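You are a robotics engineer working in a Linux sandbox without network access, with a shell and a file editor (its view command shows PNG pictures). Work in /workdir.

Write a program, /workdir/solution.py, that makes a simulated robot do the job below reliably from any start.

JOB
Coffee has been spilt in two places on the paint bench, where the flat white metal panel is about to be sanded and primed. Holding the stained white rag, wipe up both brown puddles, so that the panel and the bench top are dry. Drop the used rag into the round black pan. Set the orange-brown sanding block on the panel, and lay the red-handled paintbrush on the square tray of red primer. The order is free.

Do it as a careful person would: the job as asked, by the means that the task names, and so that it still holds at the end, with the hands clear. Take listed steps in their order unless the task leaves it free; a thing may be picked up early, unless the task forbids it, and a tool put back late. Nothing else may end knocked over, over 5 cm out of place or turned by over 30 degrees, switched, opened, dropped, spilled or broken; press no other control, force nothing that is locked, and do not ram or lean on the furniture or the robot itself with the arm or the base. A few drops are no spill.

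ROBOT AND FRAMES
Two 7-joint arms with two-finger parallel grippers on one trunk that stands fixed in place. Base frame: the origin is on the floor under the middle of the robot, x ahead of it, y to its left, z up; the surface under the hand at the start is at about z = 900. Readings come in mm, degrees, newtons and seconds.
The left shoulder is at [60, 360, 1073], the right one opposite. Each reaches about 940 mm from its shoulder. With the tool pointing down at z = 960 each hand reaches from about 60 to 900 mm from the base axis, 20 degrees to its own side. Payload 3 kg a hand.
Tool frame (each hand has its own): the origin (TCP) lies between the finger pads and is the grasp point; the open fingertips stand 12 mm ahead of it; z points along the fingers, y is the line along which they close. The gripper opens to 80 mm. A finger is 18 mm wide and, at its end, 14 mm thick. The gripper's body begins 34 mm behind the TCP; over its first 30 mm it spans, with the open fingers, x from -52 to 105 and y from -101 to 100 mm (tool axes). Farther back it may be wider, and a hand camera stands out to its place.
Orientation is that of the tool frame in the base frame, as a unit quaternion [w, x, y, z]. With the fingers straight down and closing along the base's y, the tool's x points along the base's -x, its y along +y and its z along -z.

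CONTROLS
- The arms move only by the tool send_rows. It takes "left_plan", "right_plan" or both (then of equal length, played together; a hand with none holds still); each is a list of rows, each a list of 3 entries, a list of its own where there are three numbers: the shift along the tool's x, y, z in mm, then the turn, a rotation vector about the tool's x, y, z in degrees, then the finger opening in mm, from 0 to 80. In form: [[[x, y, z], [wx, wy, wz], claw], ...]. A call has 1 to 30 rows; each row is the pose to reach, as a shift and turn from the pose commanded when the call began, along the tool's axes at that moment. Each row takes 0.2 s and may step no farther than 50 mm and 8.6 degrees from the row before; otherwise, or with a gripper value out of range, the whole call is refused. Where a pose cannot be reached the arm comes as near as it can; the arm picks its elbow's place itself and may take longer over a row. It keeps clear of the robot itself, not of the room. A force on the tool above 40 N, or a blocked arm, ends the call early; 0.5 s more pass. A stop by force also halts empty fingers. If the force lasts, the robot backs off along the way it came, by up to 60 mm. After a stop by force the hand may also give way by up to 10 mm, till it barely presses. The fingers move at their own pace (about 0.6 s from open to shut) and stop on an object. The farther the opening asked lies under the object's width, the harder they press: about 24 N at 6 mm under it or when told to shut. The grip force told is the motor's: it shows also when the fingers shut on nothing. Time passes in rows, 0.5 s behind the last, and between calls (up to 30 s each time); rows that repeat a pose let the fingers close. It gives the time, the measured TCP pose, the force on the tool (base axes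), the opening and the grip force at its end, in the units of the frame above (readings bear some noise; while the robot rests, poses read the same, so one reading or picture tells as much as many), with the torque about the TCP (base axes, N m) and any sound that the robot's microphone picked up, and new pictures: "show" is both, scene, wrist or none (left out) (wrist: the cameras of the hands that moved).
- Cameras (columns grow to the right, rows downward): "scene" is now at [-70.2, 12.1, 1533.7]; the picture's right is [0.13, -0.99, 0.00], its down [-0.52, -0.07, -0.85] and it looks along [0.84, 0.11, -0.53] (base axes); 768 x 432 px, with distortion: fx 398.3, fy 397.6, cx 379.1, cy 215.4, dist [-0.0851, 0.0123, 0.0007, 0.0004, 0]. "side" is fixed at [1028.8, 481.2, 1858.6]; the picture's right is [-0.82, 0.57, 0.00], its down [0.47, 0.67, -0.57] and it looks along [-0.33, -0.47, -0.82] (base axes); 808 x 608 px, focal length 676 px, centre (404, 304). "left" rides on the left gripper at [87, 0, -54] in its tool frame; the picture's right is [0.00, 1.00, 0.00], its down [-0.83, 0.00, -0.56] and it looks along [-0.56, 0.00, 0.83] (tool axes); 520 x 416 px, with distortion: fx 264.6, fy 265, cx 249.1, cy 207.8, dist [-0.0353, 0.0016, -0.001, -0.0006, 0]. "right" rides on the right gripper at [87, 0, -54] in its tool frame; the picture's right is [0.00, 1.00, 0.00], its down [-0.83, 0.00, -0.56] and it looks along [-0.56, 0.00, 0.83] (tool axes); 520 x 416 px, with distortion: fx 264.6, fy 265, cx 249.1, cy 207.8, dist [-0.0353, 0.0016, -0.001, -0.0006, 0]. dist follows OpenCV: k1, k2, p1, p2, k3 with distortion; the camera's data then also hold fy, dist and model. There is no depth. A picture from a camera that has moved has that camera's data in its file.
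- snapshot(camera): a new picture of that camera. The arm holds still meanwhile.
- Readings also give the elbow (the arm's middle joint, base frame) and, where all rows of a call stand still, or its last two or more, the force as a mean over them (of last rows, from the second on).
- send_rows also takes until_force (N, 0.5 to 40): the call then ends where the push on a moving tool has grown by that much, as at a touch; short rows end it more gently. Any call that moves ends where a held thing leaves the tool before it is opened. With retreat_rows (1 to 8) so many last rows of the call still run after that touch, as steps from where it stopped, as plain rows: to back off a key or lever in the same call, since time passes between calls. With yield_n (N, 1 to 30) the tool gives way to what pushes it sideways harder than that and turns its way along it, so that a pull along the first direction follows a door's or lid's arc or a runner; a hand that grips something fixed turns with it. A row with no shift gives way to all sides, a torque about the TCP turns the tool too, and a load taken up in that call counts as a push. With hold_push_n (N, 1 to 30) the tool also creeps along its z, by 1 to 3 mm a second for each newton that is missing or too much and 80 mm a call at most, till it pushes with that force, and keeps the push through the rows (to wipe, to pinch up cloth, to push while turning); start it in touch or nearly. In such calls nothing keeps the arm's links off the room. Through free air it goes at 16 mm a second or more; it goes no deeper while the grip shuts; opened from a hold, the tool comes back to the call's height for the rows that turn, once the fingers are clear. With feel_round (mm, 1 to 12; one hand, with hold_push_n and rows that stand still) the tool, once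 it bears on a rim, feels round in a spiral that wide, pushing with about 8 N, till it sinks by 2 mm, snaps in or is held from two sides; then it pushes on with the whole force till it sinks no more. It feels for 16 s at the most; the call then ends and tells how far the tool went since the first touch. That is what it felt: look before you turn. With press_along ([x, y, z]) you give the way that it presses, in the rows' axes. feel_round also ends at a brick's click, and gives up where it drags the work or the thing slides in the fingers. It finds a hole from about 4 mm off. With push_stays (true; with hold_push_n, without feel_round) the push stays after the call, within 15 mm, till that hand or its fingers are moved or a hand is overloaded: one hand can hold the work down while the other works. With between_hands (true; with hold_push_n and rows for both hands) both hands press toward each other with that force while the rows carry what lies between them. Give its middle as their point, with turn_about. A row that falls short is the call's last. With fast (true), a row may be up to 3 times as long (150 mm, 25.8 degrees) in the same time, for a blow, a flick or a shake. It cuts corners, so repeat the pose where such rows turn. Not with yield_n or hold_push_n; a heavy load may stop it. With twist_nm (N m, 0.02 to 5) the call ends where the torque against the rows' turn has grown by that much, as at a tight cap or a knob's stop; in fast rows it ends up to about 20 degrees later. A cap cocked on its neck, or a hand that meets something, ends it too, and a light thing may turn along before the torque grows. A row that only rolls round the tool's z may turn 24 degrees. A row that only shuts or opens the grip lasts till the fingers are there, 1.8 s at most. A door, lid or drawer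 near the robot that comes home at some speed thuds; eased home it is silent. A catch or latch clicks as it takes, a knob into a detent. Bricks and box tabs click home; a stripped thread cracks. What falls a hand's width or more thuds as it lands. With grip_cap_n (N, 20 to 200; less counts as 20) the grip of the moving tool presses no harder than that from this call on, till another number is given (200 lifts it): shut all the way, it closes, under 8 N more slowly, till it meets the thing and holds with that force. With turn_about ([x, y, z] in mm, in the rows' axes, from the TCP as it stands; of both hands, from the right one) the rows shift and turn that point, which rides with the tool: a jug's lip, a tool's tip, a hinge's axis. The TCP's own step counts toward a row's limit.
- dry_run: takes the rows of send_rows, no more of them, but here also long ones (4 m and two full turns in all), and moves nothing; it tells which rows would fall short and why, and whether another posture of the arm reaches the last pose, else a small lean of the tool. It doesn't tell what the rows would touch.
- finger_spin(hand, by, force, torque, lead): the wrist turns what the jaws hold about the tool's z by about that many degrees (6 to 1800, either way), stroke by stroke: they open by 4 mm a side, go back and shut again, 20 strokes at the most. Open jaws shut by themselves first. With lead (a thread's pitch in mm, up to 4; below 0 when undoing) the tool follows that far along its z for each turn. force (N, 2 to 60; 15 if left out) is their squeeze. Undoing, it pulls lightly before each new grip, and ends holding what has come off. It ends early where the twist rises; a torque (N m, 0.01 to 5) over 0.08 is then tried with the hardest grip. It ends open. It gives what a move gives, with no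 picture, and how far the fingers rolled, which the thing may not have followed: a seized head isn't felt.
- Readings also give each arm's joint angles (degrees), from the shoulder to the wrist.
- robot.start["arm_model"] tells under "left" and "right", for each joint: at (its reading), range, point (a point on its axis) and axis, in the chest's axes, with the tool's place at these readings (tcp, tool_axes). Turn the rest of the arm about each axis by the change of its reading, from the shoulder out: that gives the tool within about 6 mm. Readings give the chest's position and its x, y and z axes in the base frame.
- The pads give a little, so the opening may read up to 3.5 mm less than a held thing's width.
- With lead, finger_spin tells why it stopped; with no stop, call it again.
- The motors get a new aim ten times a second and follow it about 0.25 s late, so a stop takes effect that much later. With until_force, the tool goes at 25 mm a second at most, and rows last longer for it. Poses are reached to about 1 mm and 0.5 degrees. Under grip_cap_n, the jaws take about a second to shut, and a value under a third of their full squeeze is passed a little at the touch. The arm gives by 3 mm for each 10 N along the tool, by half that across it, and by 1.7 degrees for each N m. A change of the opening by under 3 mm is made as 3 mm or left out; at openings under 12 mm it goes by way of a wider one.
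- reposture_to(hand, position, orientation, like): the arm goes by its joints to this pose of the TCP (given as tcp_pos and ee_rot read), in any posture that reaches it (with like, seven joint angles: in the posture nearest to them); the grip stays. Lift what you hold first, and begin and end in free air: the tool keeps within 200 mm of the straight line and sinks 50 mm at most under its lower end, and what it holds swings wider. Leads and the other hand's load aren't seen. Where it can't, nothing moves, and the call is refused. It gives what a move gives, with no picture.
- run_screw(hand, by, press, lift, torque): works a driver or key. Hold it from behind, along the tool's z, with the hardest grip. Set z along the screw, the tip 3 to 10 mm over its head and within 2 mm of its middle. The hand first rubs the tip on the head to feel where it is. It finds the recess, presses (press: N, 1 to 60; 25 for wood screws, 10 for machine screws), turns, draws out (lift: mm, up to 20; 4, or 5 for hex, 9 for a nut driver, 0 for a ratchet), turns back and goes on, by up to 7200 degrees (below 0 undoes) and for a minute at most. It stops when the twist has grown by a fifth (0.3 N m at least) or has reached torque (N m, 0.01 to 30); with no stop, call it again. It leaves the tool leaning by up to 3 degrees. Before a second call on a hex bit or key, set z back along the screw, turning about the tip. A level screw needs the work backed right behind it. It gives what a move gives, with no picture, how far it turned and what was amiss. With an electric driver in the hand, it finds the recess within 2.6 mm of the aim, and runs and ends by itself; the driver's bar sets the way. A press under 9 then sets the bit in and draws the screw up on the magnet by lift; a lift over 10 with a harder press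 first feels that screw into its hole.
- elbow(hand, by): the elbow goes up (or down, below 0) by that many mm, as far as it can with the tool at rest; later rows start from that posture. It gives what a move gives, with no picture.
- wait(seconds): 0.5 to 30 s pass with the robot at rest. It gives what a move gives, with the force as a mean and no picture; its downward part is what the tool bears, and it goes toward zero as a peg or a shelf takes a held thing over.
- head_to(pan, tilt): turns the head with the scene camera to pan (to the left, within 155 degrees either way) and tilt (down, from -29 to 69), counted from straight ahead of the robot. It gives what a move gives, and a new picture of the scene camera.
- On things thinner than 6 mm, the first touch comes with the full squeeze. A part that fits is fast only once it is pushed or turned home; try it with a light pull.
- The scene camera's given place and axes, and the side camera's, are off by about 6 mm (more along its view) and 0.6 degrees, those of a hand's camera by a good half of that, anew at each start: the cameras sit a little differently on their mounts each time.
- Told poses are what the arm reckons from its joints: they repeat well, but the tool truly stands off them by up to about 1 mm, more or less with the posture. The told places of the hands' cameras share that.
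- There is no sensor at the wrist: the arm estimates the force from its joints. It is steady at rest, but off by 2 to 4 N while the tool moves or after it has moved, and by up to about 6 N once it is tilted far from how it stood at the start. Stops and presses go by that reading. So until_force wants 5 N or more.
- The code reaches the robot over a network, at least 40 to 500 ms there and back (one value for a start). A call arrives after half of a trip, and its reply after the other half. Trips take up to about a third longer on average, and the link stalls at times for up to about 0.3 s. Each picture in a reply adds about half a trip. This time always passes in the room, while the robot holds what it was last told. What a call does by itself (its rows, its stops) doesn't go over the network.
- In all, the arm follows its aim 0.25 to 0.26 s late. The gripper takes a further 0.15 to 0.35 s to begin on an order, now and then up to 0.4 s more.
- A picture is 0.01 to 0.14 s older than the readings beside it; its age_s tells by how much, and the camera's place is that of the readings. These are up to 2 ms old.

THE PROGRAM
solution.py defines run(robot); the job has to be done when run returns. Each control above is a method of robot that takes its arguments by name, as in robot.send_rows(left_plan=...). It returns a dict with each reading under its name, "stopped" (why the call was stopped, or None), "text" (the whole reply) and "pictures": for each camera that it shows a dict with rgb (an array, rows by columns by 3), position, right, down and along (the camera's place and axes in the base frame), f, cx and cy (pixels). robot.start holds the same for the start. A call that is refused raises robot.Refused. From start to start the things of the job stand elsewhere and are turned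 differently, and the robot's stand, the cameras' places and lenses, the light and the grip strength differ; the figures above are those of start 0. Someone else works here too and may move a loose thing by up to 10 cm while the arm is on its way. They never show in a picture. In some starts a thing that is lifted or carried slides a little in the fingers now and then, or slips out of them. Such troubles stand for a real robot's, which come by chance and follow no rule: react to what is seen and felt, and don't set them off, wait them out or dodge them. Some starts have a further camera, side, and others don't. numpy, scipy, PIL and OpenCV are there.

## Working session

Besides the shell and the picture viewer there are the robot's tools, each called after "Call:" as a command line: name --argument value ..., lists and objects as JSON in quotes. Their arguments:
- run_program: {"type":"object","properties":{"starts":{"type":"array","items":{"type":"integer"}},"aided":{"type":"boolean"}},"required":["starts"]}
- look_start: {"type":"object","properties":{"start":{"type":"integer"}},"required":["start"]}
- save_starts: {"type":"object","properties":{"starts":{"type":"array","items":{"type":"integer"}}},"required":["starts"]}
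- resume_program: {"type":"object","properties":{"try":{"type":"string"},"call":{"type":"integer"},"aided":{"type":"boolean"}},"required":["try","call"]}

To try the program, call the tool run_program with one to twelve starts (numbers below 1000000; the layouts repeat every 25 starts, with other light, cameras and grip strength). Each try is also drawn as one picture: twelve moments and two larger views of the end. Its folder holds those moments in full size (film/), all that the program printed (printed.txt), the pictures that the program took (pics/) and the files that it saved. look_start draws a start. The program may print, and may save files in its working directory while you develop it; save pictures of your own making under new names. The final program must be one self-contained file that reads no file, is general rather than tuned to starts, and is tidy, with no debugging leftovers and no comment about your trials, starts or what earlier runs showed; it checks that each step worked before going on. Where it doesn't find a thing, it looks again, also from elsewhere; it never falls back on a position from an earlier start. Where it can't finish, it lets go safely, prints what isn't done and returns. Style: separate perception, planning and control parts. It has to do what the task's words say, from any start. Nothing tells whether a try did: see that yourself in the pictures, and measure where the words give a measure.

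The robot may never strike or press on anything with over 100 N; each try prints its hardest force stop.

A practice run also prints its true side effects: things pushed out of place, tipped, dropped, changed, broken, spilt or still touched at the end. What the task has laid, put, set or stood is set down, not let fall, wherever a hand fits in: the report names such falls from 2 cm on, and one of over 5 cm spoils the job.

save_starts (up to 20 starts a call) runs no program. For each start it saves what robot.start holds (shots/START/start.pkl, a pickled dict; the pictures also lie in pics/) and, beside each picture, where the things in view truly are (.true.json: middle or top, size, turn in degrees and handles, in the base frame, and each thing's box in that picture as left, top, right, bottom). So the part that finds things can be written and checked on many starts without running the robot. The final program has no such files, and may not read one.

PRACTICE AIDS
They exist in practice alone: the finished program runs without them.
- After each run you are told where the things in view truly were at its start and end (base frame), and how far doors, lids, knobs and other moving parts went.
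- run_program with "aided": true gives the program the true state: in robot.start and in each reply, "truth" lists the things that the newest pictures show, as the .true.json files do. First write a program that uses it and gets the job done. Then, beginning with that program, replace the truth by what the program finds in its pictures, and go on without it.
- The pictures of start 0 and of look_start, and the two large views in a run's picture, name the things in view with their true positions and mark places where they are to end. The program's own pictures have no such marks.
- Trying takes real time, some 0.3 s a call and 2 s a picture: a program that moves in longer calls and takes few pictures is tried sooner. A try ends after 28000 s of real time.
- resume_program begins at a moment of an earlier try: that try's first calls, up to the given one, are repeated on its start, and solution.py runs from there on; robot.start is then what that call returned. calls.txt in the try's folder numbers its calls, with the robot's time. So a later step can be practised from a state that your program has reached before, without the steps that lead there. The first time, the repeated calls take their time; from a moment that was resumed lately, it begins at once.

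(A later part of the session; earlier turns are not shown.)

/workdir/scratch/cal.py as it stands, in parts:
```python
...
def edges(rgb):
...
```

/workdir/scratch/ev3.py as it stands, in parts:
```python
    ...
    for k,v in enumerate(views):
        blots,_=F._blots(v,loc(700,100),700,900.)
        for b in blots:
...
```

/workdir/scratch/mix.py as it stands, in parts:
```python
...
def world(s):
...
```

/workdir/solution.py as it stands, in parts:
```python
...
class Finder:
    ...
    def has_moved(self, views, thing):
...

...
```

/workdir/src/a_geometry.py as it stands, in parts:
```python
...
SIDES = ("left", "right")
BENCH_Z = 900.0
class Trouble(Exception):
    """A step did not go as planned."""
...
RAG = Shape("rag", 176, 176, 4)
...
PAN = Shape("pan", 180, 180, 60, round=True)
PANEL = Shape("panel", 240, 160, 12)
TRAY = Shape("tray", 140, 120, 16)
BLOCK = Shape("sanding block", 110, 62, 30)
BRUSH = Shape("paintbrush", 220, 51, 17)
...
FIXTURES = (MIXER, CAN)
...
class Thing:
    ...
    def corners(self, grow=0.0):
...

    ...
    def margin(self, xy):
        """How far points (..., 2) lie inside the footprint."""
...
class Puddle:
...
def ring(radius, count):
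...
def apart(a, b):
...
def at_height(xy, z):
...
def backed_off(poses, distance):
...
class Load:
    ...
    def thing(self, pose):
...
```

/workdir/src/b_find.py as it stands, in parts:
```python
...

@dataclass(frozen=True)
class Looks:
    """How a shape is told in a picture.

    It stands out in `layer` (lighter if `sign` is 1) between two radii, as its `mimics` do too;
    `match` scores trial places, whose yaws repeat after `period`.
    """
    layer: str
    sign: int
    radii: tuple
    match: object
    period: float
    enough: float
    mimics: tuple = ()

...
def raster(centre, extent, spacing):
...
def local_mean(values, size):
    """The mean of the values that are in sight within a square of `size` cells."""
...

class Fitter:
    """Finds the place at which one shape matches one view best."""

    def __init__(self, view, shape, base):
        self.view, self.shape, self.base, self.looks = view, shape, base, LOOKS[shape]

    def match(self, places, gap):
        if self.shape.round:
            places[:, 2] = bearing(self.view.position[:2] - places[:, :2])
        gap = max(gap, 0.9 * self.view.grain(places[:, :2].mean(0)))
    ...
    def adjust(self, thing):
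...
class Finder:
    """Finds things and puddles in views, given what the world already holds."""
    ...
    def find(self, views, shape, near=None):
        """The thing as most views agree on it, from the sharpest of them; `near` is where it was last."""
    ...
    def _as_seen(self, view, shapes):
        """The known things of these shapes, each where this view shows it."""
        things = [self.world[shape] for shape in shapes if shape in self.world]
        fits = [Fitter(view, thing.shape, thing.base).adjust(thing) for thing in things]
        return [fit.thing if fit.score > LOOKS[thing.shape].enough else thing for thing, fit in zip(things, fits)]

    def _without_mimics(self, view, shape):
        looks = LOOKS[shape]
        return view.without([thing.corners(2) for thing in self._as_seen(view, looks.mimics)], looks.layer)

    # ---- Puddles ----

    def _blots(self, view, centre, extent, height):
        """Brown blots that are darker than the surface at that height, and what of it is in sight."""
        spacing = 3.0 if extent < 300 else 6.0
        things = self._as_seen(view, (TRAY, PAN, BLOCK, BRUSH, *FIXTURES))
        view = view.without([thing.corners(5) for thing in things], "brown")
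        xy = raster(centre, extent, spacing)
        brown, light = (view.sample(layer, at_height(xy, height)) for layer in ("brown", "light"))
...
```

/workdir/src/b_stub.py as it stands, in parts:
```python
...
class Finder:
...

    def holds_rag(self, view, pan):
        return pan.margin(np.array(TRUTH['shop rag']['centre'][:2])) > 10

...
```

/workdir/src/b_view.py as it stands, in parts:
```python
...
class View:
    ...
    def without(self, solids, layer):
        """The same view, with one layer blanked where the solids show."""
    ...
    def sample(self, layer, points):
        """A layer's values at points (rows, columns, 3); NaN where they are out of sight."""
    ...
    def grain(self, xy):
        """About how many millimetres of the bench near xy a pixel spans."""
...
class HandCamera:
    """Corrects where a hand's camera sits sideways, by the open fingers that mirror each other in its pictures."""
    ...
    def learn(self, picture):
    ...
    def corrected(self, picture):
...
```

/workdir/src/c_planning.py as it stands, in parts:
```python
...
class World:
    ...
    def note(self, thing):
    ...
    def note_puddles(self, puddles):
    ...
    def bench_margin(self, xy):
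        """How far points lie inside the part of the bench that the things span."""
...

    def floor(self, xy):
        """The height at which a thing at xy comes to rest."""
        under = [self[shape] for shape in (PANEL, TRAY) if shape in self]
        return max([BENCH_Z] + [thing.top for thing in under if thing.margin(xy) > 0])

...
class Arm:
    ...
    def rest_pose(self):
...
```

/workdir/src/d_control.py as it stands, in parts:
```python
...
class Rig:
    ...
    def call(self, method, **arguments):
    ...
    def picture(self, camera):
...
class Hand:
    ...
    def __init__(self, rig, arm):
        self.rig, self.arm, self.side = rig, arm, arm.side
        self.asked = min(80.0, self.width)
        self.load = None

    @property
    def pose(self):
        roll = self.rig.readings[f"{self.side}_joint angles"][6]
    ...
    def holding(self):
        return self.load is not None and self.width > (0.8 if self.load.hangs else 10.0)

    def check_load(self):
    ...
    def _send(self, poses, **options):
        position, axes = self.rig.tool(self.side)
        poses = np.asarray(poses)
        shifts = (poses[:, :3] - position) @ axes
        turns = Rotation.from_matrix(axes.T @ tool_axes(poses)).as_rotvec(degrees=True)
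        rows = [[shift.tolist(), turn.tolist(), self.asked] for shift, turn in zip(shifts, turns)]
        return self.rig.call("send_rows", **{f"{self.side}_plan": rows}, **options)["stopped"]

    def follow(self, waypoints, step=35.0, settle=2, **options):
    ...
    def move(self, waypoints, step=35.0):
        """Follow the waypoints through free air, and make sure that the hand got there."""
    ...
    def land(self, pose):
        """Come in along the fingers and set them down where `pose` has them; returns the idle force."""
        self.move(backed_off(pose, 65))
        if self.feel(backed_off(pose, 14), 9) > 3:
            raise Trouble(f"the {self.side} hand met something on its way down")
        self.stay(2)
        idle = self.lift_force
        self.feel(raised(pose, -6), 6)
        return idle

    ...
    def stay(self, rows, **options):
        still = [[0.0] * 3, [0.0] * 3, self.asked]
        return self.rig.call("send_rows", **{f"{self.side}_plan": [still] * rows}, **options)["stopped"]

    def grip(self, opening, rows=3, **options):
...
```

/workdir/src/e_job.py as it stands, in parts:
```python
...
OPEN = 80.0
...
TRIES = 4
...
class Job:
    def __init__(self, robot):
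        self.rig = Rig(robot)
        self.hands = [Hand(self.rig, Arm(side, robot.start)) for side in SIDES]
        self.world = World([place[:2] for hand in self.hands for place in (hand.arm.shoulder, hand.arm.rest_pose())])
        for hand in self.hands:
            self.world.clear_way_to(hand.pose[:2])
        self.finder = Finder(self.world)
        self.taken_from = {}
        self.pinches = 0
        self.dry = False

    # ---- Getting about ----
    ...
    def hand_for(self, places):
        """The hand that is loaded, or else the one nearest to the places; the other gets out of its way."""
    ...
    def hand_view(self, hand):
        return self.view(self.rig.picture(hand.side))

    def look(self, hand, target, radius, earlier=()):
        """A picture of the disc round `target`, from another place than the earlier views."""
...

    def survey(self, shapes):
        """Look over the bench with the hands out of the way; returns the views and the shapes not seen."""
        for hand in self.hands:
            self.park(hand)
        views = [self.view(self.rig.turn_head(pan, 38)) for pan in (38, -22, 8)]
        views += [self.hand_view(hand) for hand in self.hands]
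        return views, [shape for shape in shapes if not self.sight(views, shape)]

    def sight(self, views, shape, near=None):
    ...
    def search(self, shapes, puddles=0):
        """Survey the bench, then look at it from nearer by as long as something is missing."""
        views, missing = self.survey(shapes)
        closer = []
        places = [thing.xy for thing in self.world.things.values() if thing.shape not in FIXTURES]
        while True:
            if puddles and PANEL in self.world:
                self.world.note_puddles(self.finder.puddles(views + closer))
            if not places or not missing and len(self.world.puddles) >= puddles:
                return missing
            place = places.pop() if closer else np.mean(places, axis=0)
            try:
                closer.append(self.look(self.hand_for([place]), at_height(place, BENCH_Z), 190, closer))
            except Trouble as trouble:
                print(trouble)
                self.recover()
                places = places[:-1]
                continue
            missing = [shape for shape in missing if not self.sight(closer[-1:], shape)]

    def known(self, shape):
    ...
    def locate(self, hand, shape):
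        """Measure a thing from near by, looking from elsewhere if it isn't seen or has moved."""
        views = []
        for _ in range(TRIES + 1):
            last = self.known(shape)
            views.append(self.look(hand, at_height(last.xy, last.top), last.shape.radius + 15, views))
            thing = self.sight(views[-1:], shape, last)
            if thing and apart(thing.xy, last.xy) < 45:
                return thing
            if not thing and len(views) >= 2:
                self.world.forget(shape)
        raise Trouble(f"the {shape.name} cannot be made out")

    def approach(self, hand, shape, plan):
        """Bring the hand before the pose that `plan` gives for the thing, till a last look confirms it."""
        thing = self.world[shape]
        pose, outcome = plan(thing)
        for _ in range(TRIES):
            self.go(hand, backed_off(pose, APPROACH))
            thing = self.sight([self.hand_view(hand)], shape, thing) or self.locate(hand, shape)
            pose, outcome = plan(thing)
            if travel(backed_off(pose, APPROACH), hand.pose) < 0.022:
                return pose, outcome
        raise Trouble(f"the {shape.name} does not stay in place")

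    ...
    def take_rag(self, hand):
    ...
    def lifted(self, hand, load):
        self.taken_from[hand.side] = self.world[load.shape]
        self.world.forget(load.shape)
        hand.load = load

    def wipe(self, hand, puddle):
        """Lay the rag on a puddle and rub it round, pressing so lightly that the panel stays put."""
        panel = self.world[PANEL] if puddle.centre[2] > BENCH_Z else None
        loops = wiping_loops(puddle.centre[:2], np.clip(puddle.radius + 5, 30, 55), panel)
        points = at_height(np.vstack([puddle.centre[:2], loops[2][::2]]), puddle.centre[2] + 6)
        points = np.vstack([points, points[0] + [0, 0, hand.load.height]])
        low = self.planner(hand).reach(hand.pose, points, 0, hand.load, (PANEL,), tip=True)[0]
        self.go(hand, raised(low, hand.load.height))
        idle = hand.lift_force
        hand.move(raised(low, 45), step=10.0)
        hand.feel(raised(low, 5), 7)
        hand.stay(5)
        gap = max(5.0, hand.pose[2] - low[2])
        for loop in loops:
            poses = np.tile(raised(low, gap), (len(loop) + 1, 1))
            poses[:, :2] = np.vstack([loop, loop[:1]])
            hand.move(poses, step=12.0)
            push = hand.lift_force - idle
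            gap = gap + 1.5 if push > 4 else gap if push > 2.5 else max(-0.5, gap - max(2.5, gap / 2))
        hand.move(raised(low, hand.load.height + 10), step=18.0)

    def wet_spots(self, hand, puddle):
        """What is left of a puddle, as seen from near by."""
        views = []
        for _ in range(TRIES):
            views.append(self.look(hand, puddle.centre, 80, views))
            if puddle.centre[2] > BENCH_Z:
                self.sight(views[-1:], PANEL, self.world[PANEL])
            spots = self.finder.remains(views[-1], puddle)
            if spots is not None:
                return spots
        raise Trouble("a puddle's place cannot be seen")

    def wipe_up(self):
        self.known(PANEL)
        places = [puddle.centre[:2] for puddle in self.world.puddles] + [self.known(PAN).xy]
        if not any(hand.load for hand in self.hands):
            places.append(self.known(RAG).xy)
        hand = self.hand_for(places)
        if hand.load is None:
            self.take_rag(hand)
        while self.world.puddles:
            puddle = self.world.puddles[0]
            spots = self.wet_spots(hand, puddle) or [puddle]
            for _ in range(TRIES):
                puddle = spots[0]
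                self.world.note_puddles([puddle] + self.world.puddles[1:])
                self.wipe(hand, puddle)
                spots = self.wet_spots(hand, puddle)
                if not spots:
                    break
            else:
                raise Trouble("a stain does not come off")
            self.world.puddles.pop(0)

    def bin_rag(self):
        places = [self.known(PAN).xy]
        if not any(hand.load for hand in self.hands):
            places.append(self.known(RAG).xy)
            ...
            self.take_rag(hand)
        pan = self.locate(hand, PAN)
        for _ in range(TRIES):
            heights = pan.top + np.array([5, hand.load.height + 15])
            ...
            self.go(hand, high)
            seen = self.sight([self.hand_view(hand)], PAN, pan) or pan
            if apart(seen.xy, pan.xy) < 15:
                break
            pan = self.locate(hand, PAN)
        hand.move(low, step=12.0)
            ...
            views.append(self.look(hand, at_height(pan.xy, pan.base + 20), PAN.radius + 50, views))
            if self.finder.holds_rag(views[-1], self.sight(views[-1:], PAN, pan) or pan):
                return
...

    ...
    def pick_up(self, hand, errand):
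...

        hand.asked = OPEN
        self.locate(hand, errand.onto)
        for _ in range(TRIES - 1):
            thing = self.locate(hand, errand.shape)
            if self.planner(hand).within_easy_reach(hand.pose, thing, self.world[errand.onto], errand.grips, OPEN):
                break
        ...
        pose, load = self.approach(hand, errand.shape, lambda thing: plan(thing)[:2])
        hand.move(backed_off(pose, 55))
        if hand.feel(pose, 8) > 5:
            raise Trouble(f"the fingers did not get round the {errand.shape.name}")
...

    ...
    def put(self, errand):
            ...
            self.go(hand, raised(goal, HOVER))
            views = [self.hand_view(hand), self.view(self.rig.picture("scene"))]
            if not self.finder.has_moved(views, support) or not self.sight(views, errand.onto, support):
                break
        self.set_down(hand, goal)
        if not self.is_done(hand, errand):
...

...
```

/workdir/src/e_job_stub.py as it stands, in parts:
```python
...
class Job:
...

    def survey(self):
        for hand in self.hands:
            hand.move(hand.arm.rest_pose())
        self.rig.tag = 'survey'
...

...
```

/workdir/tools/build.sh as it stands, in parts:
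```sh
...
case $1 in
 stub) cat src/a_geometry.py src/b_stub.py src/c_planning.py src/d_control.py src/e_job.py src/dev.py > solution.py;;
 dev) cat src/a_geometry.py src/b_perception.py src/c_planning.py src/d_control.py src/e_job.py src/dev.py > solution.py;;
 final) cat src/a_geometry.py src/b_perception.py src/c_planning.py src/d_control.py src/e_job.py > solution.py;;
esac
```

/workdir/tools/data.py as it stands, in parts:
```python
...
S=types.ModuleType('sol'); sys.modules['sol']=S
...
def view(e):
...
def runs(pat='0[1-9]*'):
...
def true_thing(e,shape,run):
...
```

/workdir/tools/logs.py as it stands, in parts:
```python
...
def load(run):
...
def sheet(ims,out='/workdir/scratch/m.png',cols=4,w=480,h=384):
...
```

View /workdir/scratch/m.png

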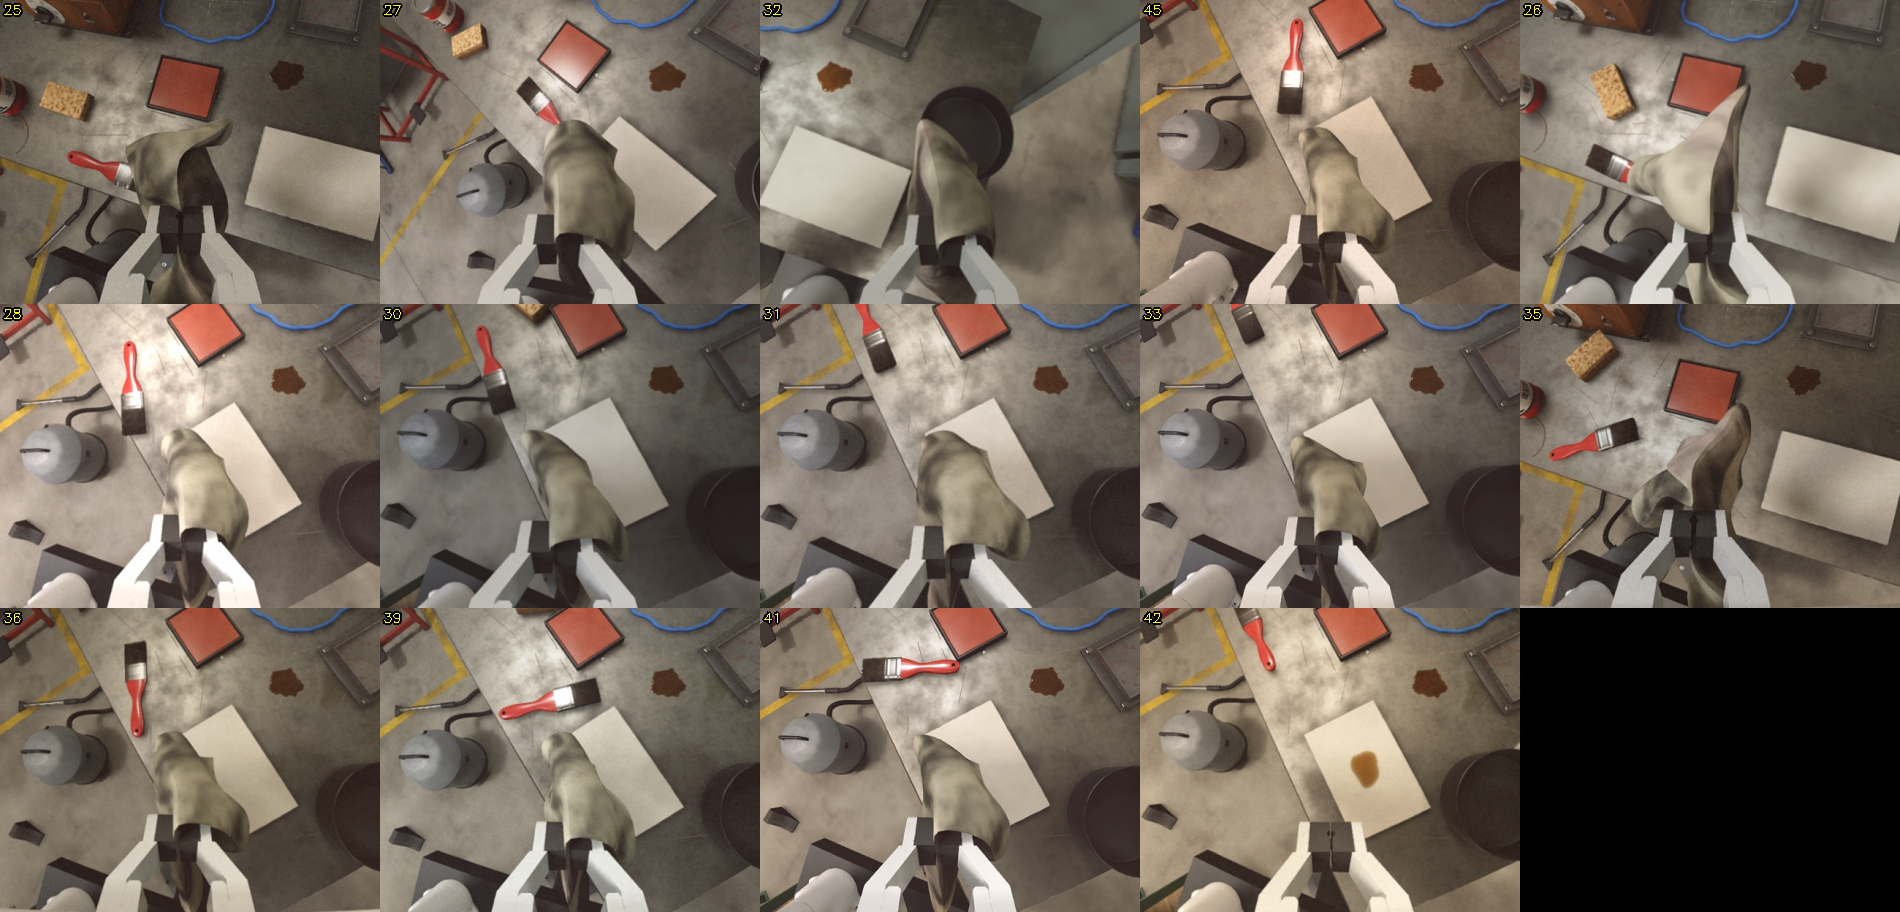

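```bash
cd /workdir; export OMP_NUM_THREADS=1; cat > scratch/ev5.py <<'EOF'
import sys,time; sys.path.insert(0,'/workdir/tools')
from data import *
np.set_printoptions(precision=2,suppress=True,linewidth=200)
ims=[]
for run in runs():
    line=''
    for k,e in enumerate(load(run)):
        if not e['tag'].startswith('bin_rag'): continue
        v=view(e); pan=true_thing(e,S.PAN,run); pan=S.Fitter(v,S.PAN,900.).adjust(pan).thing
        xy=S.raster(pan.xy,70,5); xy=xy[np.linalg.norm(xy-pan.xy,axis=-1)<70][None]
        l=v.sample('light',S.at_height(xy,pan.top-15))
        wall=np.nanmedian(v.sample('light',S.at_height(pan.xy+S.ring(86,30),pan.top-10)[None]))
        held=any(e['loads'].values())
        line+=' | %s vis %.2f wall %.2f'%('held' if held else 'FREE',np.isfinite(l).mean(),wall)+str(np.nanpercentile(l,[50,75,90]))
        if not held: ims.append((v.rgb[...,::-1],run[-2:]))
    print(run[-2:],line)
sheet(ims,cols=5,w=380,h=304)
EOF
python scratch/ev5.py
```

```text
25  | held vis 1.00 wall -1.10[-1.08 -1.02 -0.98] | held vis 0.38 wall -1.35[-0.73 -0.6  -0.56] | FREE vis 1.00 wall -1.21[-0.75 -0.19  0.01]
27  | held vis 1.00 wall -1.06[-0.92 -0.86 -0.82] | held vis 0.38 wall -1.16[-0.7  -0.57 -0.49] | FREE vis 1.00 wall -1.07[-0.56 -0.03  0.2 ]
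32  | held vis 1.00 wall -0.96[-0.89 -0.86 -0.85] | held vis 0.37 wall -1.10[-0.92 -0.85 -0.64] | FREE vis 1.00 wall -1.22[-0.91 -0.41 -0.14]
45  | held vis 1.00 wall -1.06[-0.71 -0.55 -0.42] | held vis 0.39 wall -0.92[-0.28 -0.17 -0.14] | FREE vis 1.00 wall -0.94[-0.55 -0.07  0.25]
26  | held vis 1.00 wall -0.92[-0.9  -0.85 -0.81] | held vis 0.39 wall -0.97[-0.4  -0.29 -0.24] | FREE vis 1.00 wall -1.10[-0.68 -0.13  0.11]
28  | held vis 1.00 wall -0.96[-0.83 -0.77 -0.73] | held vis 0.37 wall -1.03[-0.62 -0.48 -0.41] | FREE vis 1.00 wall -0.97[-0.58  0.06  0.31]
30  | held vis 1.00 wall -1.06[-0.84 -0.73 -0.63] | held vis 0.39 wall -1.21[-0.78 -0.66 -0.61] | FREE vis 1.00 wall -1.15[-0.81 -0.23  0.09]
31  | held vis 1.00 wall -0.98[-0.72 -0.58 -0.48] | held vis 0.42 wall -1.07[-0.55 -0.42 -0.4 ] | FREE vis 1.00 wall -1.17[-0.73 -0.03  0.16]
33  | held vis 1.00 wall -0.97[-0.72 -0.6  -0.49] | held vis 0.37 wall -1.09[-0.66 -0.48 -0.42] | FREE vis 1.00 wall -1.02[-0.55 -0.13  0.17]
35  | held vis 1.00 wall -1.16[-1.15 -1.09 -1.03] | held vis 0.37 wall -1.28[-0.59 -0.47 -0.43] | FREE vis 1.00 wall -1.23[-0.88 -0.64 -0.08]
36  | held vis 1.00 wall -0.97[-0.74 -0.62 -0.52] | held vis 0.40 wall -1.05[-0.54 -0.38 -0.3 ] | FREE vis 1.00 wall -1.20[-0.92 -0.52 -0.04]
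39  | held vis 1.00 wall -1.18[-1.04 -1.   -0.96] | held vis 0.36 wall -1.25[-0.88 -0.74 -0.68] | FREE vis 1.00 wall -1.14[-0.88 -0.33  0.16]
41  | held vis 1.00 wall -0.93[-0.7  -0.59 -0.49] | held vis 0.38 wall -0.96[-0.55 -0.39 -0.33] | FREE vis 1.00 wall -1.01[-0.66 -0.06  0.22]
42  | held vis 1.00 wall -0.94[-0.67 -0.52 -0.41] | held vis 0.38 wall -0.88[-0.37 -0.27 -0.21] | FREE vis 1.00 wall -0.91[-0.55 -0.38 -0.26] | FREE vis 1.00 wall -0.93[-0.48 -0.3  -0.2 ] | FREE vis 1.00 wall -1.02[-0.93 -0.79 -0.69] | FREE vis 1.00 wall -1.06[-0.92 -0.78 -0.68] | FREE vis 1.00 wall -1.03[-0.95 -0.79 -0.71] | FREE vis 0.38 wall -0.94[-0.86 -0.82 -0.77] | FREE vis 1.00 wall -0.92[-0.48 -0.1   0.05] | FREE vis 0.46 wall -0.87[-0.18 -0.    0.08] | FREE vis 0.00 wall -0.89[nan nan nan] | held vis 1.00 wall -1.06[-0.68 -0.5  -0.37] | held vis 0.37 wall -0.94[-0.34 -0.2  -0.14] | FREE vis 1.00 wall -1.05[-0.57  0.01  0.26]
numpy/lib/_nanfunctions_impl.py:1406: RuntimeWarning: All-NaN slice encountered
  return _nanquantile_unchecked(
```

View /workdir/scratch/m.png

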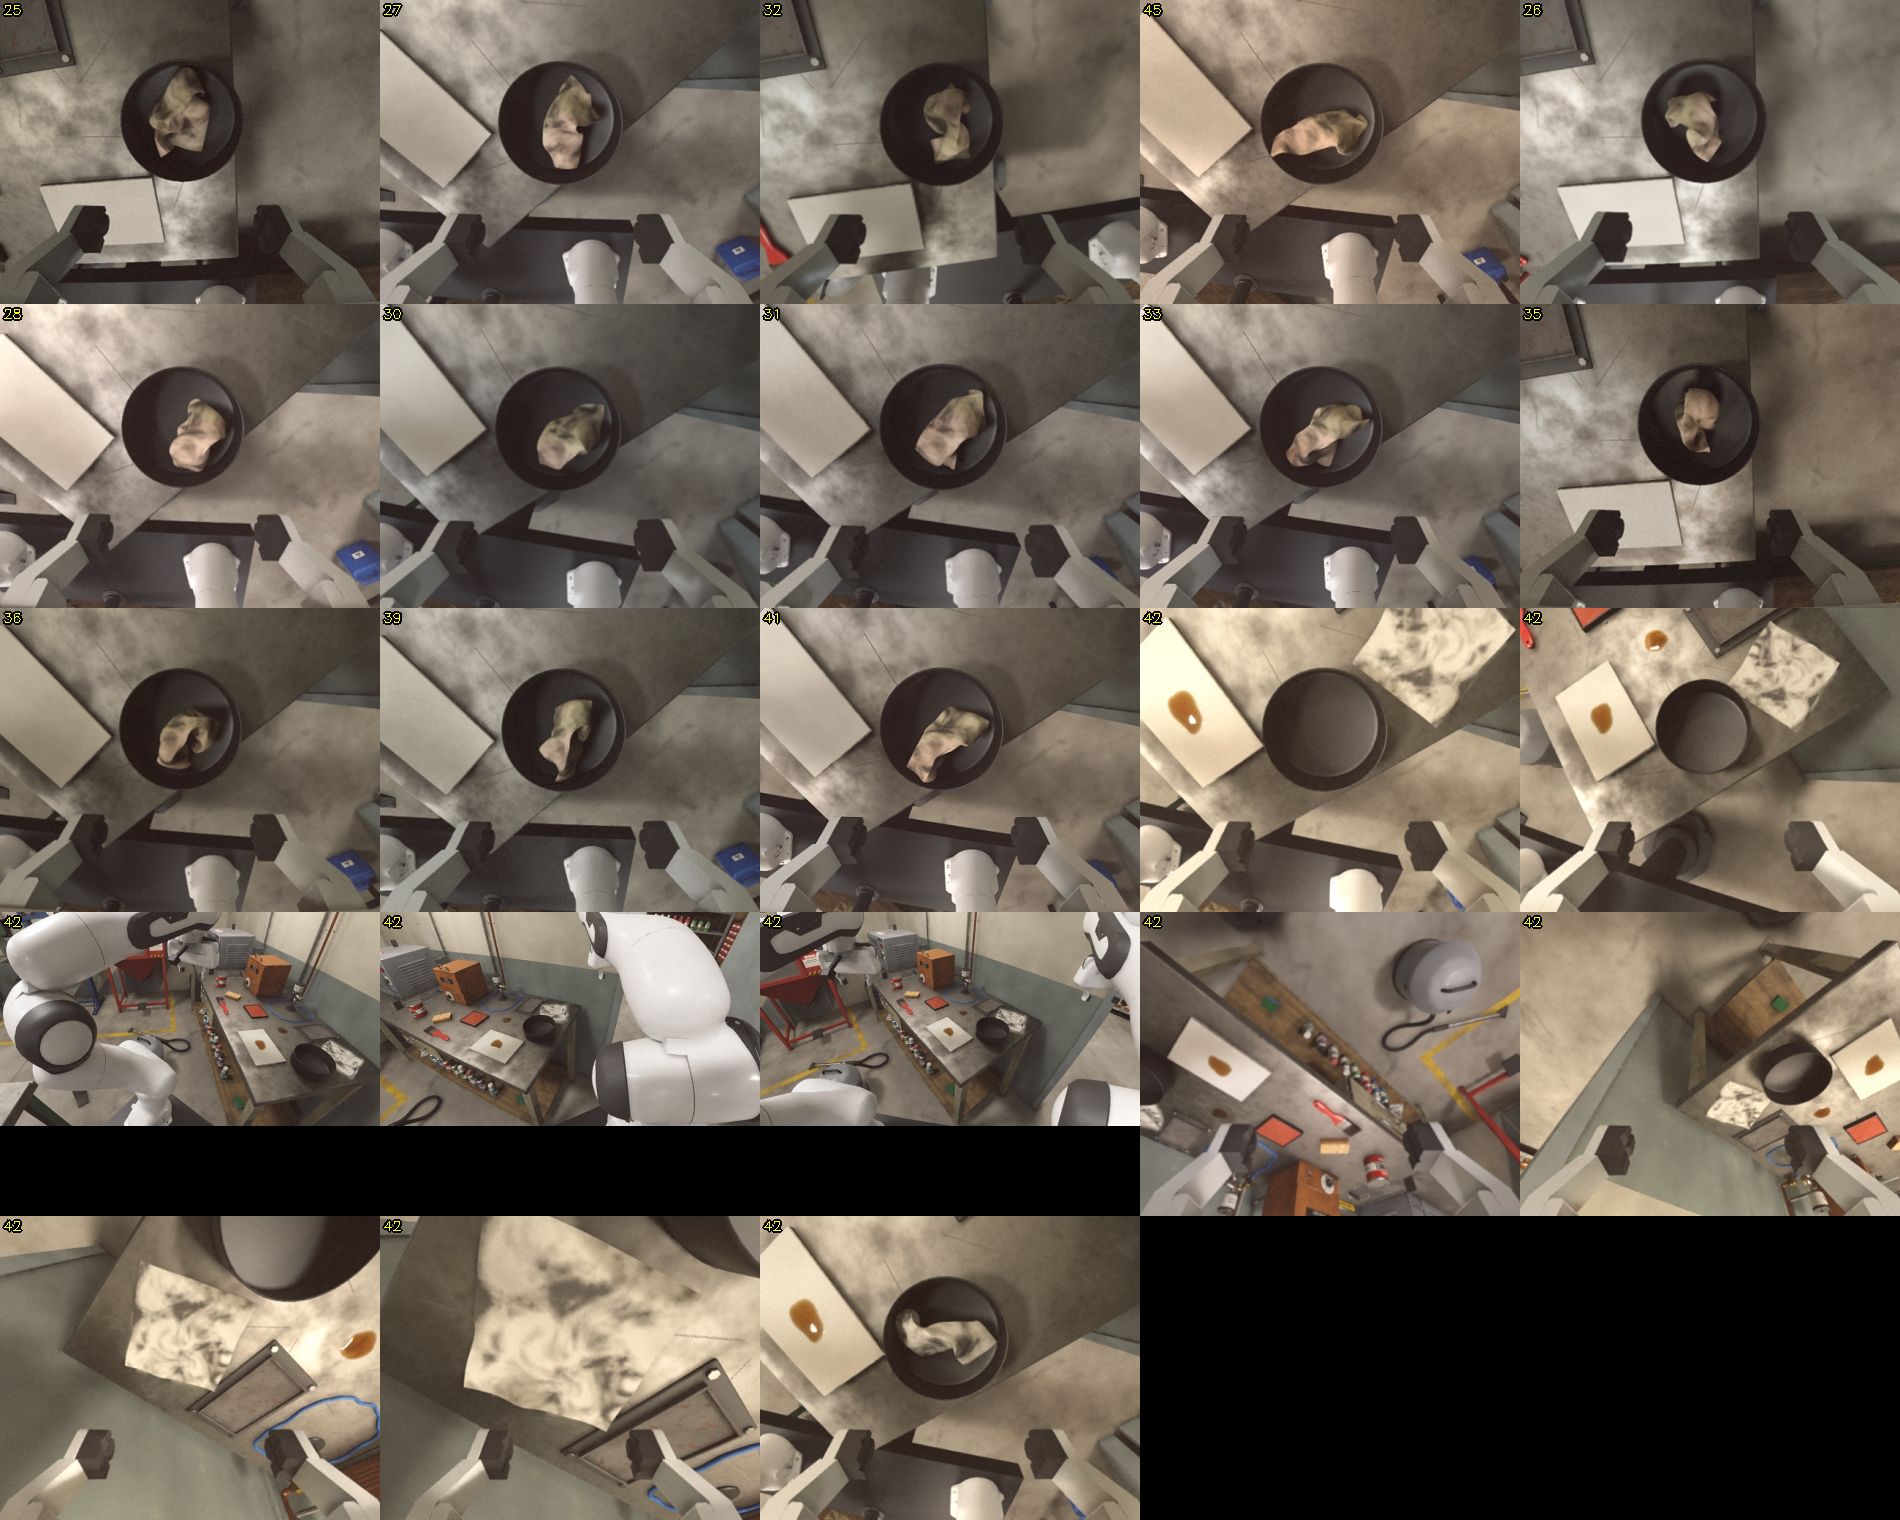

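```bash
cd /workdir; grep -h "stop\]\|Setback" runs/011_start{28,31,42}/printed.txt | cut -c1-220; grep -n "left the tool" -r runs/011_start42/calls.txt runs/011_start28/calls.txt runs/011_start31/calls.txt | cut -c1-300 | head; sed -n 20,34p runs/011_start42/calls.txt | cut -c1-260
```

```text
  [stop] 259.9 stopped in row 23 (left hand): the held thing left the tool; the commanded pose is now the measured one
Setback: the left hand did not get there: stopped in row 23 (left hand): the held thing left the tool; the commanded pose is now the measured one
Setback: the sanding block is not in the fingers
Setback: no way to draw the sanding block nearer
  [stop] 294.0 stopped in row 21 (left hand): the held thing left the tool; the commanded pose is now the measured one
Setback: the left hand did not get there: stopped in row 21 (left hand): the held thing left the tool; the commanded pose is now the measured one
Setback: the sanding block is not in the fingers
  [stop] 322.9 stopped in row 6 (left hand): the held thing left the tool; the commanded pose is now the measured one
Setback: the left hand did not get there: stopped in row 6 (left hand): the held thing left the tool; the commanded pose is now the measured one
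Setback: the sanding block is not in the fingers
  [stop] 40.5 stopped in row 3 (right hand): the held thing left the tool; the commanded pose is now the measured one
Setback: the right hand did not get there: stopped in row 3 (right hand): the held thing left the tool; the commanded pose is now the measured one
Setback: the rag is not in the pan
Setback: no way to draw the sanding block nearer
20 41.9 s send_rows
21 44.9 s send_rows
22 52.0 s send_rows
23 54.8 s send_rows
24 54.9 s snapshot
25 61.7 s send_rows
26 64.1 s send_rows
27 66.5 s send_rows
28 68.2 s send_rows
29 72.0 s send_rows
30 78.2 s send_rows
31 84.2 s send_rows
32 90.2 s send_rows
33 96.4 s send_rows
34 100.3 s send_rows
```

```bash
cd /workdir; export OMP_NUM_THREADS=1; python - <<'EOF'
p='src/b_find.py'; s=open(p).read()
a=s.index('    # ---- Puddles ----')
s=s[:a]+'''    # ---- Puddles and the pan ----

    def _blots(self, view, centre, extent, height):
        """Brown blots that are darker than the surface at that height."""
        spacing = 3.0 if extent < 300 else 6.0
        things = self._as_seen(view, (TRAY, PAN, BLOCK, BRUSH, *FIXTURES))
        view = view.without([thing.corners(5) for thing in things], "brown")
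        xy = raster(centre, extent, spacing)
        brown, light = (view.sample(layer, at_height(xy, height)) for layer in ("brown", "light"))
        plain = local_mean(np.where(brown < 0.1, light, np.nan), round(130 / spacing))
        labels, count = ndimage.label((brown > 0.12) & (light < plain - 0.08))
        beside_hidden = ndimage.binary_dilation(np.isnan(brown), iterations=2)
        blots = []
        for cells in (labels == label for label in range(1, count + 1)):
            middle = xy[cells].mean(0)
            radius = spacing + np.linalg.norm(xy[cells] - middle, axis=1).max()
            blots.append(Blot(Puddle(at_height(middle, height), radius), cells.sum() * spacing ** 2,
                              not beside_hidden[cells].any(), view.grain(middle)))
        return blots

    def puddles(self, views):
        """The plainest puddle on the panel, and the plainest on the bench."""
        panel = self.world[PANEL]
        on_panel, on_bench = [], []
        for view in views:
            seen, = self._as_seen(view, [PANEL])
            on_panel += [blot for blot in self._blots(view, panel.xy, 180, panel.top)
                         if seen.margin(blot.xy) > 5]
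            on_bench += [blot for blot in self._blots(view, self.world.middle(), 700, BENCH_Z)
                         if seen.margin(blot.xy) < -15 and self.world.bench_margin(blot.xy) > -10]
        found = (self._plainest(blots) for blots in (on_panel, on_bench))
        return [puddle for puddle in found if puddle]

    @staticmethod
    def _plainest(blots):
        blots = [blot for blot in blots if 900 < blot.area < 15000 and blot.area > 1.3 * blot.puddle.radius ** 2]
        groups = [[other for other in blots if apart(other.xy, blot.xy) < 60] for blot in blots]
        winners = max(groups, key=lambda group: sum(blot.area for blot in group), default=None)
        return winners and max(winners, key=lambda blot: blot.area * (1 + blot.whole) / blot.grain).puddle

    def remains(self, view, puddle):
        """The wet spots at a puddle's place, largest first; None if the view doesn't show all of it."""
        xy, height = puddle.centre[:2], puddle.centre[2]
        disc = np.vstack([xy + ring(radius, 16) for radius in np.linspace(5, puddle.radius + 15, 4)])
        blots = [blot for blot in self._blots(view, xy, 130, height)
                 if blot.area > 25 and apart(blot.xy, xy) < puddle.radius + 40]
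        if np.isnan(view.sample("brown", at_height(disc, height)[None])).any() and not any(b.whole for b in blots):
            return None
        return [blot.puddle for blot in sorted(blots, key=lambda blot: -blot.area) if blot.whole or blot.area > 400]

    def holds_rag(self, view, pan):
        """Whether the pan's smooth floor is broken by something light with sharp edges."""
        xy = raster(pan.xy, PAN.radius, 4.0)
        floor = at_height(xy, pan.base + 4)
        at_rim = floor + (view.position - floor) * (pan.top - pan.base - 4) / (view.position[2] - pan.base - 4)
        inside = (pan.margin(xy) > 14) & (pan.margin(at_rim[..., :2]) > 12)
        light = np.where(inside, view.sample("light", floor), np.nan)
        rise = light - ndimage.minimum_filter(np.nan_to_num(light, nan=9.0), 5)
        return np.count_nonzero((rise > 0.4) & (light > -0.5)) * 4.0 ** 2 > 300
'''
s=s.replace('''class Fitter:
''','''@dataclass(frozen=True)
class Blot:
    puddle: Puddle
    area: float
    whole: bool
    grain: float

    @property
    def xy(self):
        return self.puddle.centre[:2]


class Fitter:
''')
open(p,'w').write(s)
p='src/c_planning.py'; s=open(p).read()
s=s.replace('''    def floor(self, xy):''','''    def middle(self):
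        return np.mean([thing.xy for thing in self.things.values()], axis=0)

    def floor(self, xy):''')
open(p,'w').write(s)
EOF
sed -i 's/blots,_=F._blots/blots=F._blots/' scratch/ev3.py
cat > scratch/ev5.py <<'EOF'
import sys,time; sys.path.insert(0,'/workdir/tools')
from data import *
src=open('/workdir/src/b_find.py').read(); 
import textwrap
f=src[src.index('    def holds_rag'):]; f=f[:f.index('> 300')]
ns=dict(vars(S)); exec(textwrap.dedent(f),ns)
for run in runs():
    line=''
    for k,e in enumerate(load(run)):
        if not e['tag'].startswith('bin_rag') or e['cam']=='scene': continue
        v=view(e); pan=true_thing(e,S.PAN,run); pan=S.Fitter(v,S.PAN,900.).adjust(pan).thing
        line+=' | %s %d'%('held' if any(e['loads'].values()) else 'FREE',ns['holds_rag'](None,v,pan))
    print(run[-2:],line)
EOF
python scratch/ev5.py; python scratch/ev2.py '0[1-9]*' shots | grep puddles | sed 's/np.float64//g' | paste - - -
```

```text
25  | held 0 | held 32 | FREE 5440
27  | held 0 | held 16 | FREE 4080
32  | held 0 | held 112 | FREE 3760
45  | held 0 | held 544 | FREE 3408
26  | held 0 | held 0 | FREE 4080
28  | held 0 | held 0 | FREE 3408
30  | held 0 | held 0 | FREE 3360
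31  | held 0 | held 144 | FREE 4000
33  | held 0 | held 48 | FREE 4288
35  | held 0 | held 80 | FREE 2704
36  | held 0 | held 256 | FREE 3744
39  | held 0 | held 0 | FREE 3856
41  | held 0 | held 16 | FREE 3776
42  | held 0 | held 0 | FREE 0 | FREE 0 | FREE 0 | FREE 16 | FREE 96 | FREE 0 | held 0 | held 1248 | FREE 5360
      puddles [((5.0), 41), ((14.0), 39)]	      puddles [((4.0), 43), ((12.0), 41)]	      puddles [((6.0), 42), ((5.0), 42)]
      puddles [((20.0), 41), ((17.0), 39)]	      puddles [((5.0), 41), ((14.0), 37)]	      puddles [((9.0), 42), ((12.0), 41)]
      puddles [((6.0), 41), ((5.0), 41)]	      puddles [((7.0), 42), ((2.0), 41)]	      puddles [((8.0), 42), ((3.0), 43)]
      puddles [((5.0), 40), ((12.0), 41)]	      puddles [((3.0), 41), ((11.0), 41)]	      puddles [((4.0), 41), ((22.0), 40)]
      puddles [((5.0), 41), ((14.0), 38)]	      puddles [((5.0), 41), ((9.0), 39)]	      puddles [((6.0), 41), ((4.0), 41)]
      puddles [((8.0), 41), ((10.0), 41)]	      puddles [((2.0), 40), ((1.0), 43)]	      puddles [((0.0), 41), ((5.0), 42)]
      puddles [((7.0), 40), ((6.0), 42)]	      puddles [((3.0), 41), ((4.0), 41)]	      puddles [((1.0), 42), ((2.0), 41)]
      puddles [((2.0), 41), ((1.0), 41)]	      puddles [((6.0), 41), ((1.0), 44)]	      puddles [((6.0), 40), ((6.0), 39)]
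      puddles [((7.0), 40), ((1.0), 41)]	      puddles [((7.0), 41), ((3.0), 43)]	      puddles [((4.0), 41), ((10.0), 40)]
      puddles [((8.0), 42), ((5.0), 39)]	      puddles [((5.0), 41), ((5.0), 42)]	      puddles [((7.0), 40), ((2.0), 39)]
      puddles [((7.0), 41), ((4.0), 42)]	      puddles [((6.0), 41), ((5.0), 42)]	      puddles [((5.0), 39), ((4.0), 41)]
      puddles [((6.0), 41), ((2.0), 41)]	      puddles [((6.0), 40), ((1.0), 42)]	      puddles [((9.0), 41), ((9.0), 40)]
      puddles [((4.0), 41), ((1.0), 42)]	      puddles [((7.0), 41), ((9.0), 44)]	      puddles [((8.0), 40), ((10.0), 43)]
```

```bash
cd /workdir; export OMP_NUM_THREADS=1; cp src/e_job.py scratch/e_job_v1.py; cp src/d_control.py scratch/d_control_v1.py; python - <<'EOF'
def edit(p,*pairs):
    s=open(p).read()
    for a,b in pairs:
        assert s.count(a)==1,(p,a,s.count(a))
        s=s.replace(a,b)
    open(p,'w').write(s)
edit('src/b_find.py',('* 4.0 ** 2 > 300','* 4.0 ** 2 > 800'))
edit('src/d_control.py',
('''        self.load = None

''','''        self.load = None
        self.slipped = False

'''),
('''        return self.load is not None and self.width > (0.8 if self.load.hangs else 10.0)
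''','''        return self.load is not None and not self.slipped and self.width > (1.5 if self.load.hangs else 10.0)

    def take(self, load):
        self.load, self.slipped = load, False
'''),
('''        return self.rig.call("send_rows", **{f"{self.side}_plan": rows}, **options)["stopped"]
''','''        return self._play(rows, options)

    def _play(self, rows, options):
        stopped = self.rig.call("send_rows", **{f"{self.side}_plan": rows}, **options)["stopped"]
        self.slipped = self.slipped or "left the tool" in (stopped or "")
        return stopped
'''),
('''        still = [[0.0] * 3, [0.0] * 3, self.asked]
        return self.rig.call("send_rows", **{f"{self.side}_plan": [still] * rows}, **options)["stopped"]
''','''        self._play([[[0.0] * 3, [0.0] * 3, self.asked]] * rows, options)
'''),
('''        self.move(backed_off(pose, 65))
        if self.feel''','''        self.move(backed_off(pose, 75))
        if self.feel'''),
)
edit('src/e_job.py',
('''        self.finder = Finder(self.world)
        self.taken_from = {}
        self.pinches = 0
        self.dry = False
''','''        self.finder = Finder(self.world, [hand.arm.shoulder[:2] for hand in self.hands])
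        self.cameras = {side: HandCamera() for side in SIDES}
        self.taken_from = {}
        self.measured = set()
        self.pinches = 0
'''),
('''        return self.view(self.rig.picture(hand.side))
''','''        picture, camera = self.rig.picture(hand.side), self.cameras[hand.side]
        if hand.width > OPEN - 2:
            camera.learn(picture)
        return self.view(camera.corrected(picture))
'''),
('''            views.append(self.look(hand, at_height(last.xy, last.top), last.shape.radius + 15, views))
''','''            views.append(self.look(hand, at_height(last.xy, last.top), shape.radius + 15, views))
'''),
('''    def approach(self, hand, shape, plan):''','''    def still_there(self, views, thing, tolerance):
        seen = self.finder.find(views, thing.shape, thing)
        return seen is None or apart(seen.xy, thing.xy) < tolerance

    def measure_fixtures(self, hand, thing):
        """Take one close look at each tall thing that stands near enough to get in the hand's way."""
        for shape in FIXTURES:
            if shape in self.measured or shape not in self.world or self.world[shape].margin(thing.xy) < -170:
                continue
            self.measured.add(shape)
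            last = self.world[shape]
            view = self.look(hand, at_height(last.xy, last.base + shape.height / 2), shape.radius + 40)
            seen = self.finder.find([view], shape, last)
            if seen and apart(seen.xy, last.xy) < 90:
                self.world.note(seen)

    def approach(self, hand, shape, plan):'''),
('''        hand.load = load

''','''        hand.take(load)

    def hand_with_rag(self, places):
        if not any(hand.load for hand in self.hands):
            self.take_rag(self.hand_for(places + [self.known(RAG).xy]))
        return self.hand_for(places)

'''),
('np.clip(puddle.radius + 5, 30, 55)','np.clip(puddle.radius, 30, 55)'),
('''            if puddle.centre[2] > BENCH_Z:
                self.sight(views[-1:], PANEL, self.world[PANEL])
            spots = self.finder.remains(views[-1], puddle)
''','''            if puddle.centre[2] > BENCH_Z and not self.still_there(views[-1:], self.world[PANEL], 35):
                shift = -self.world[PANEL].xy + self.locate(hand, PANEL).xy
                puddle = replace(puddle, centre=puddle.centre + at_height(shift, 0.0))
                views.append(self.look(hand, puddle.centre, 80, views))
            spots = self.finder.remains(views[-1], puddle)
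'''),
)
s=open('src/e_job.py').read()
a=s.index('    def wipe_up(self):'); b=s.index('        pan = self.locate(hand, PAN)\n')
s=s[:a]+'''    def wipe_up(self):
        self.known(PANEL)
        hand = self.hand_with_rag([puddle.centre[:2] for puddle in self.world.puddles] + [self.known(PAN).xy])
        while self.world.puddles:
            puddle, *others = self.world.puddles
            spots = self.wet_spots(hand, puddle) or [puddle]
            puddle = replace(spots[0], radius=puddle.radius)
            self.world.note_puddles([puddle] + others)
            for _ in range(TRIES):
                self.wipe(hand, spots[0])
                spots = self.wet_spots(hand, puddle)
                if not spots:
                    break
            else:
                self.world.note_puddles(others + [puddle])
                raise Trouble("a stain does not come off")
            self.world.note_puddles(others)
        self.world.note_puddles(self.finder.puddles(self.survey()))
        if self.world.puddles:
            raise Trouble("a puddle is left")

    def bin_rag(self):
        hand = self.hand_with_rag([self.known(PAN).xy])
'''+s[b:]
open('src/e_job.py','w').write(s)
edit('src/e_job.py',
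('''    def survey(self, shapes):
        """Look over the bench with the hands out of the way; returns the views and the shapes not seen."""
''','''    def survey(self):
        """Views of the whole bench, with the empty hands out of the way."""
'''),
('''        views += [self.hand_view(hand) for hand in self.hands]
        return views, [shape for shape in shapes if not self.sight(views, shape)]
''','''        return views + [self.hand_view(hand) for hand in self.hands]
'''),
('''        views, missing = self.survey(shapes)
        closer = []
''','''        views, closer = self.survey(), []
        missing = [shape for shape in shapes if not self.sight(views, shape)]
'''),
('''            seen = self.sight([self.hand_view(hand)], PAN, pan) or pan
            if apart(seen.xy, pan.xy) < 15:
                break
''','''            if self.still_there([self.hand_view(hand)], pan, 18):
                break
'''),
('''        self.locate(hand, errand.onto)
        for _ in range(TRIES - 1):
''','''        self.locate(hand, errand.onto)
        self.measure_fixtures(hand, self.world[errand.shape])
        for _ in range(TRIES - 1):
'''),
('''        hand.move(backed_off(pose, 55))
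''','''        hand.move(backed_off(pose, 75))
'''),
('''            views = [self.hand_view(hand), self.view(self.rig.picture("scene"))]
            if not self.finder.has_moved(views, support) or not self.sight(views, errand.onto, support):
                break
''','''            if self.still_there([self.hand_view(hand), self.view(self.rig.picture("scene"))], support, 35):
                break
            self.locate(hand, errand.onto)
'''),
('''        for hand in self.hands:
            hand.move(hand.arm.rest_pose())
''','''        for hand in self.hands:
            self.cameras[hand.side].learn(self.rig.robot.start["pictures"][hand.side])
            hand.move(hand.arm.rest_pose())
'''),
)
edit('tools/build.sh',('''dev) cat src/a_geometry.py src/b_perception.py''','''dev) cat src/a_geometry.py src/b_view.py src/b_find.py'''),
('''final) cat src/a_geometry.py src/b_perception.py''','''exp) cat src/a_geometry.py src/b_view.py src/b_find.py src/c_planning.py src/d_control.py src/e_job.py src/dev.py $2 > solution.py;;
 final) cat src/a_geometry.py src/b_view.py src/b_find.py'''))
EOF
tools/build.sh dev; python -m pyflakes solution.py 2>&1 | head; python -c "import ast;ast.parse(open('solution.py').read())"; wc -l solution.py
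```

```text
python3.13: No module named pyflakes
1822 solution.py
```

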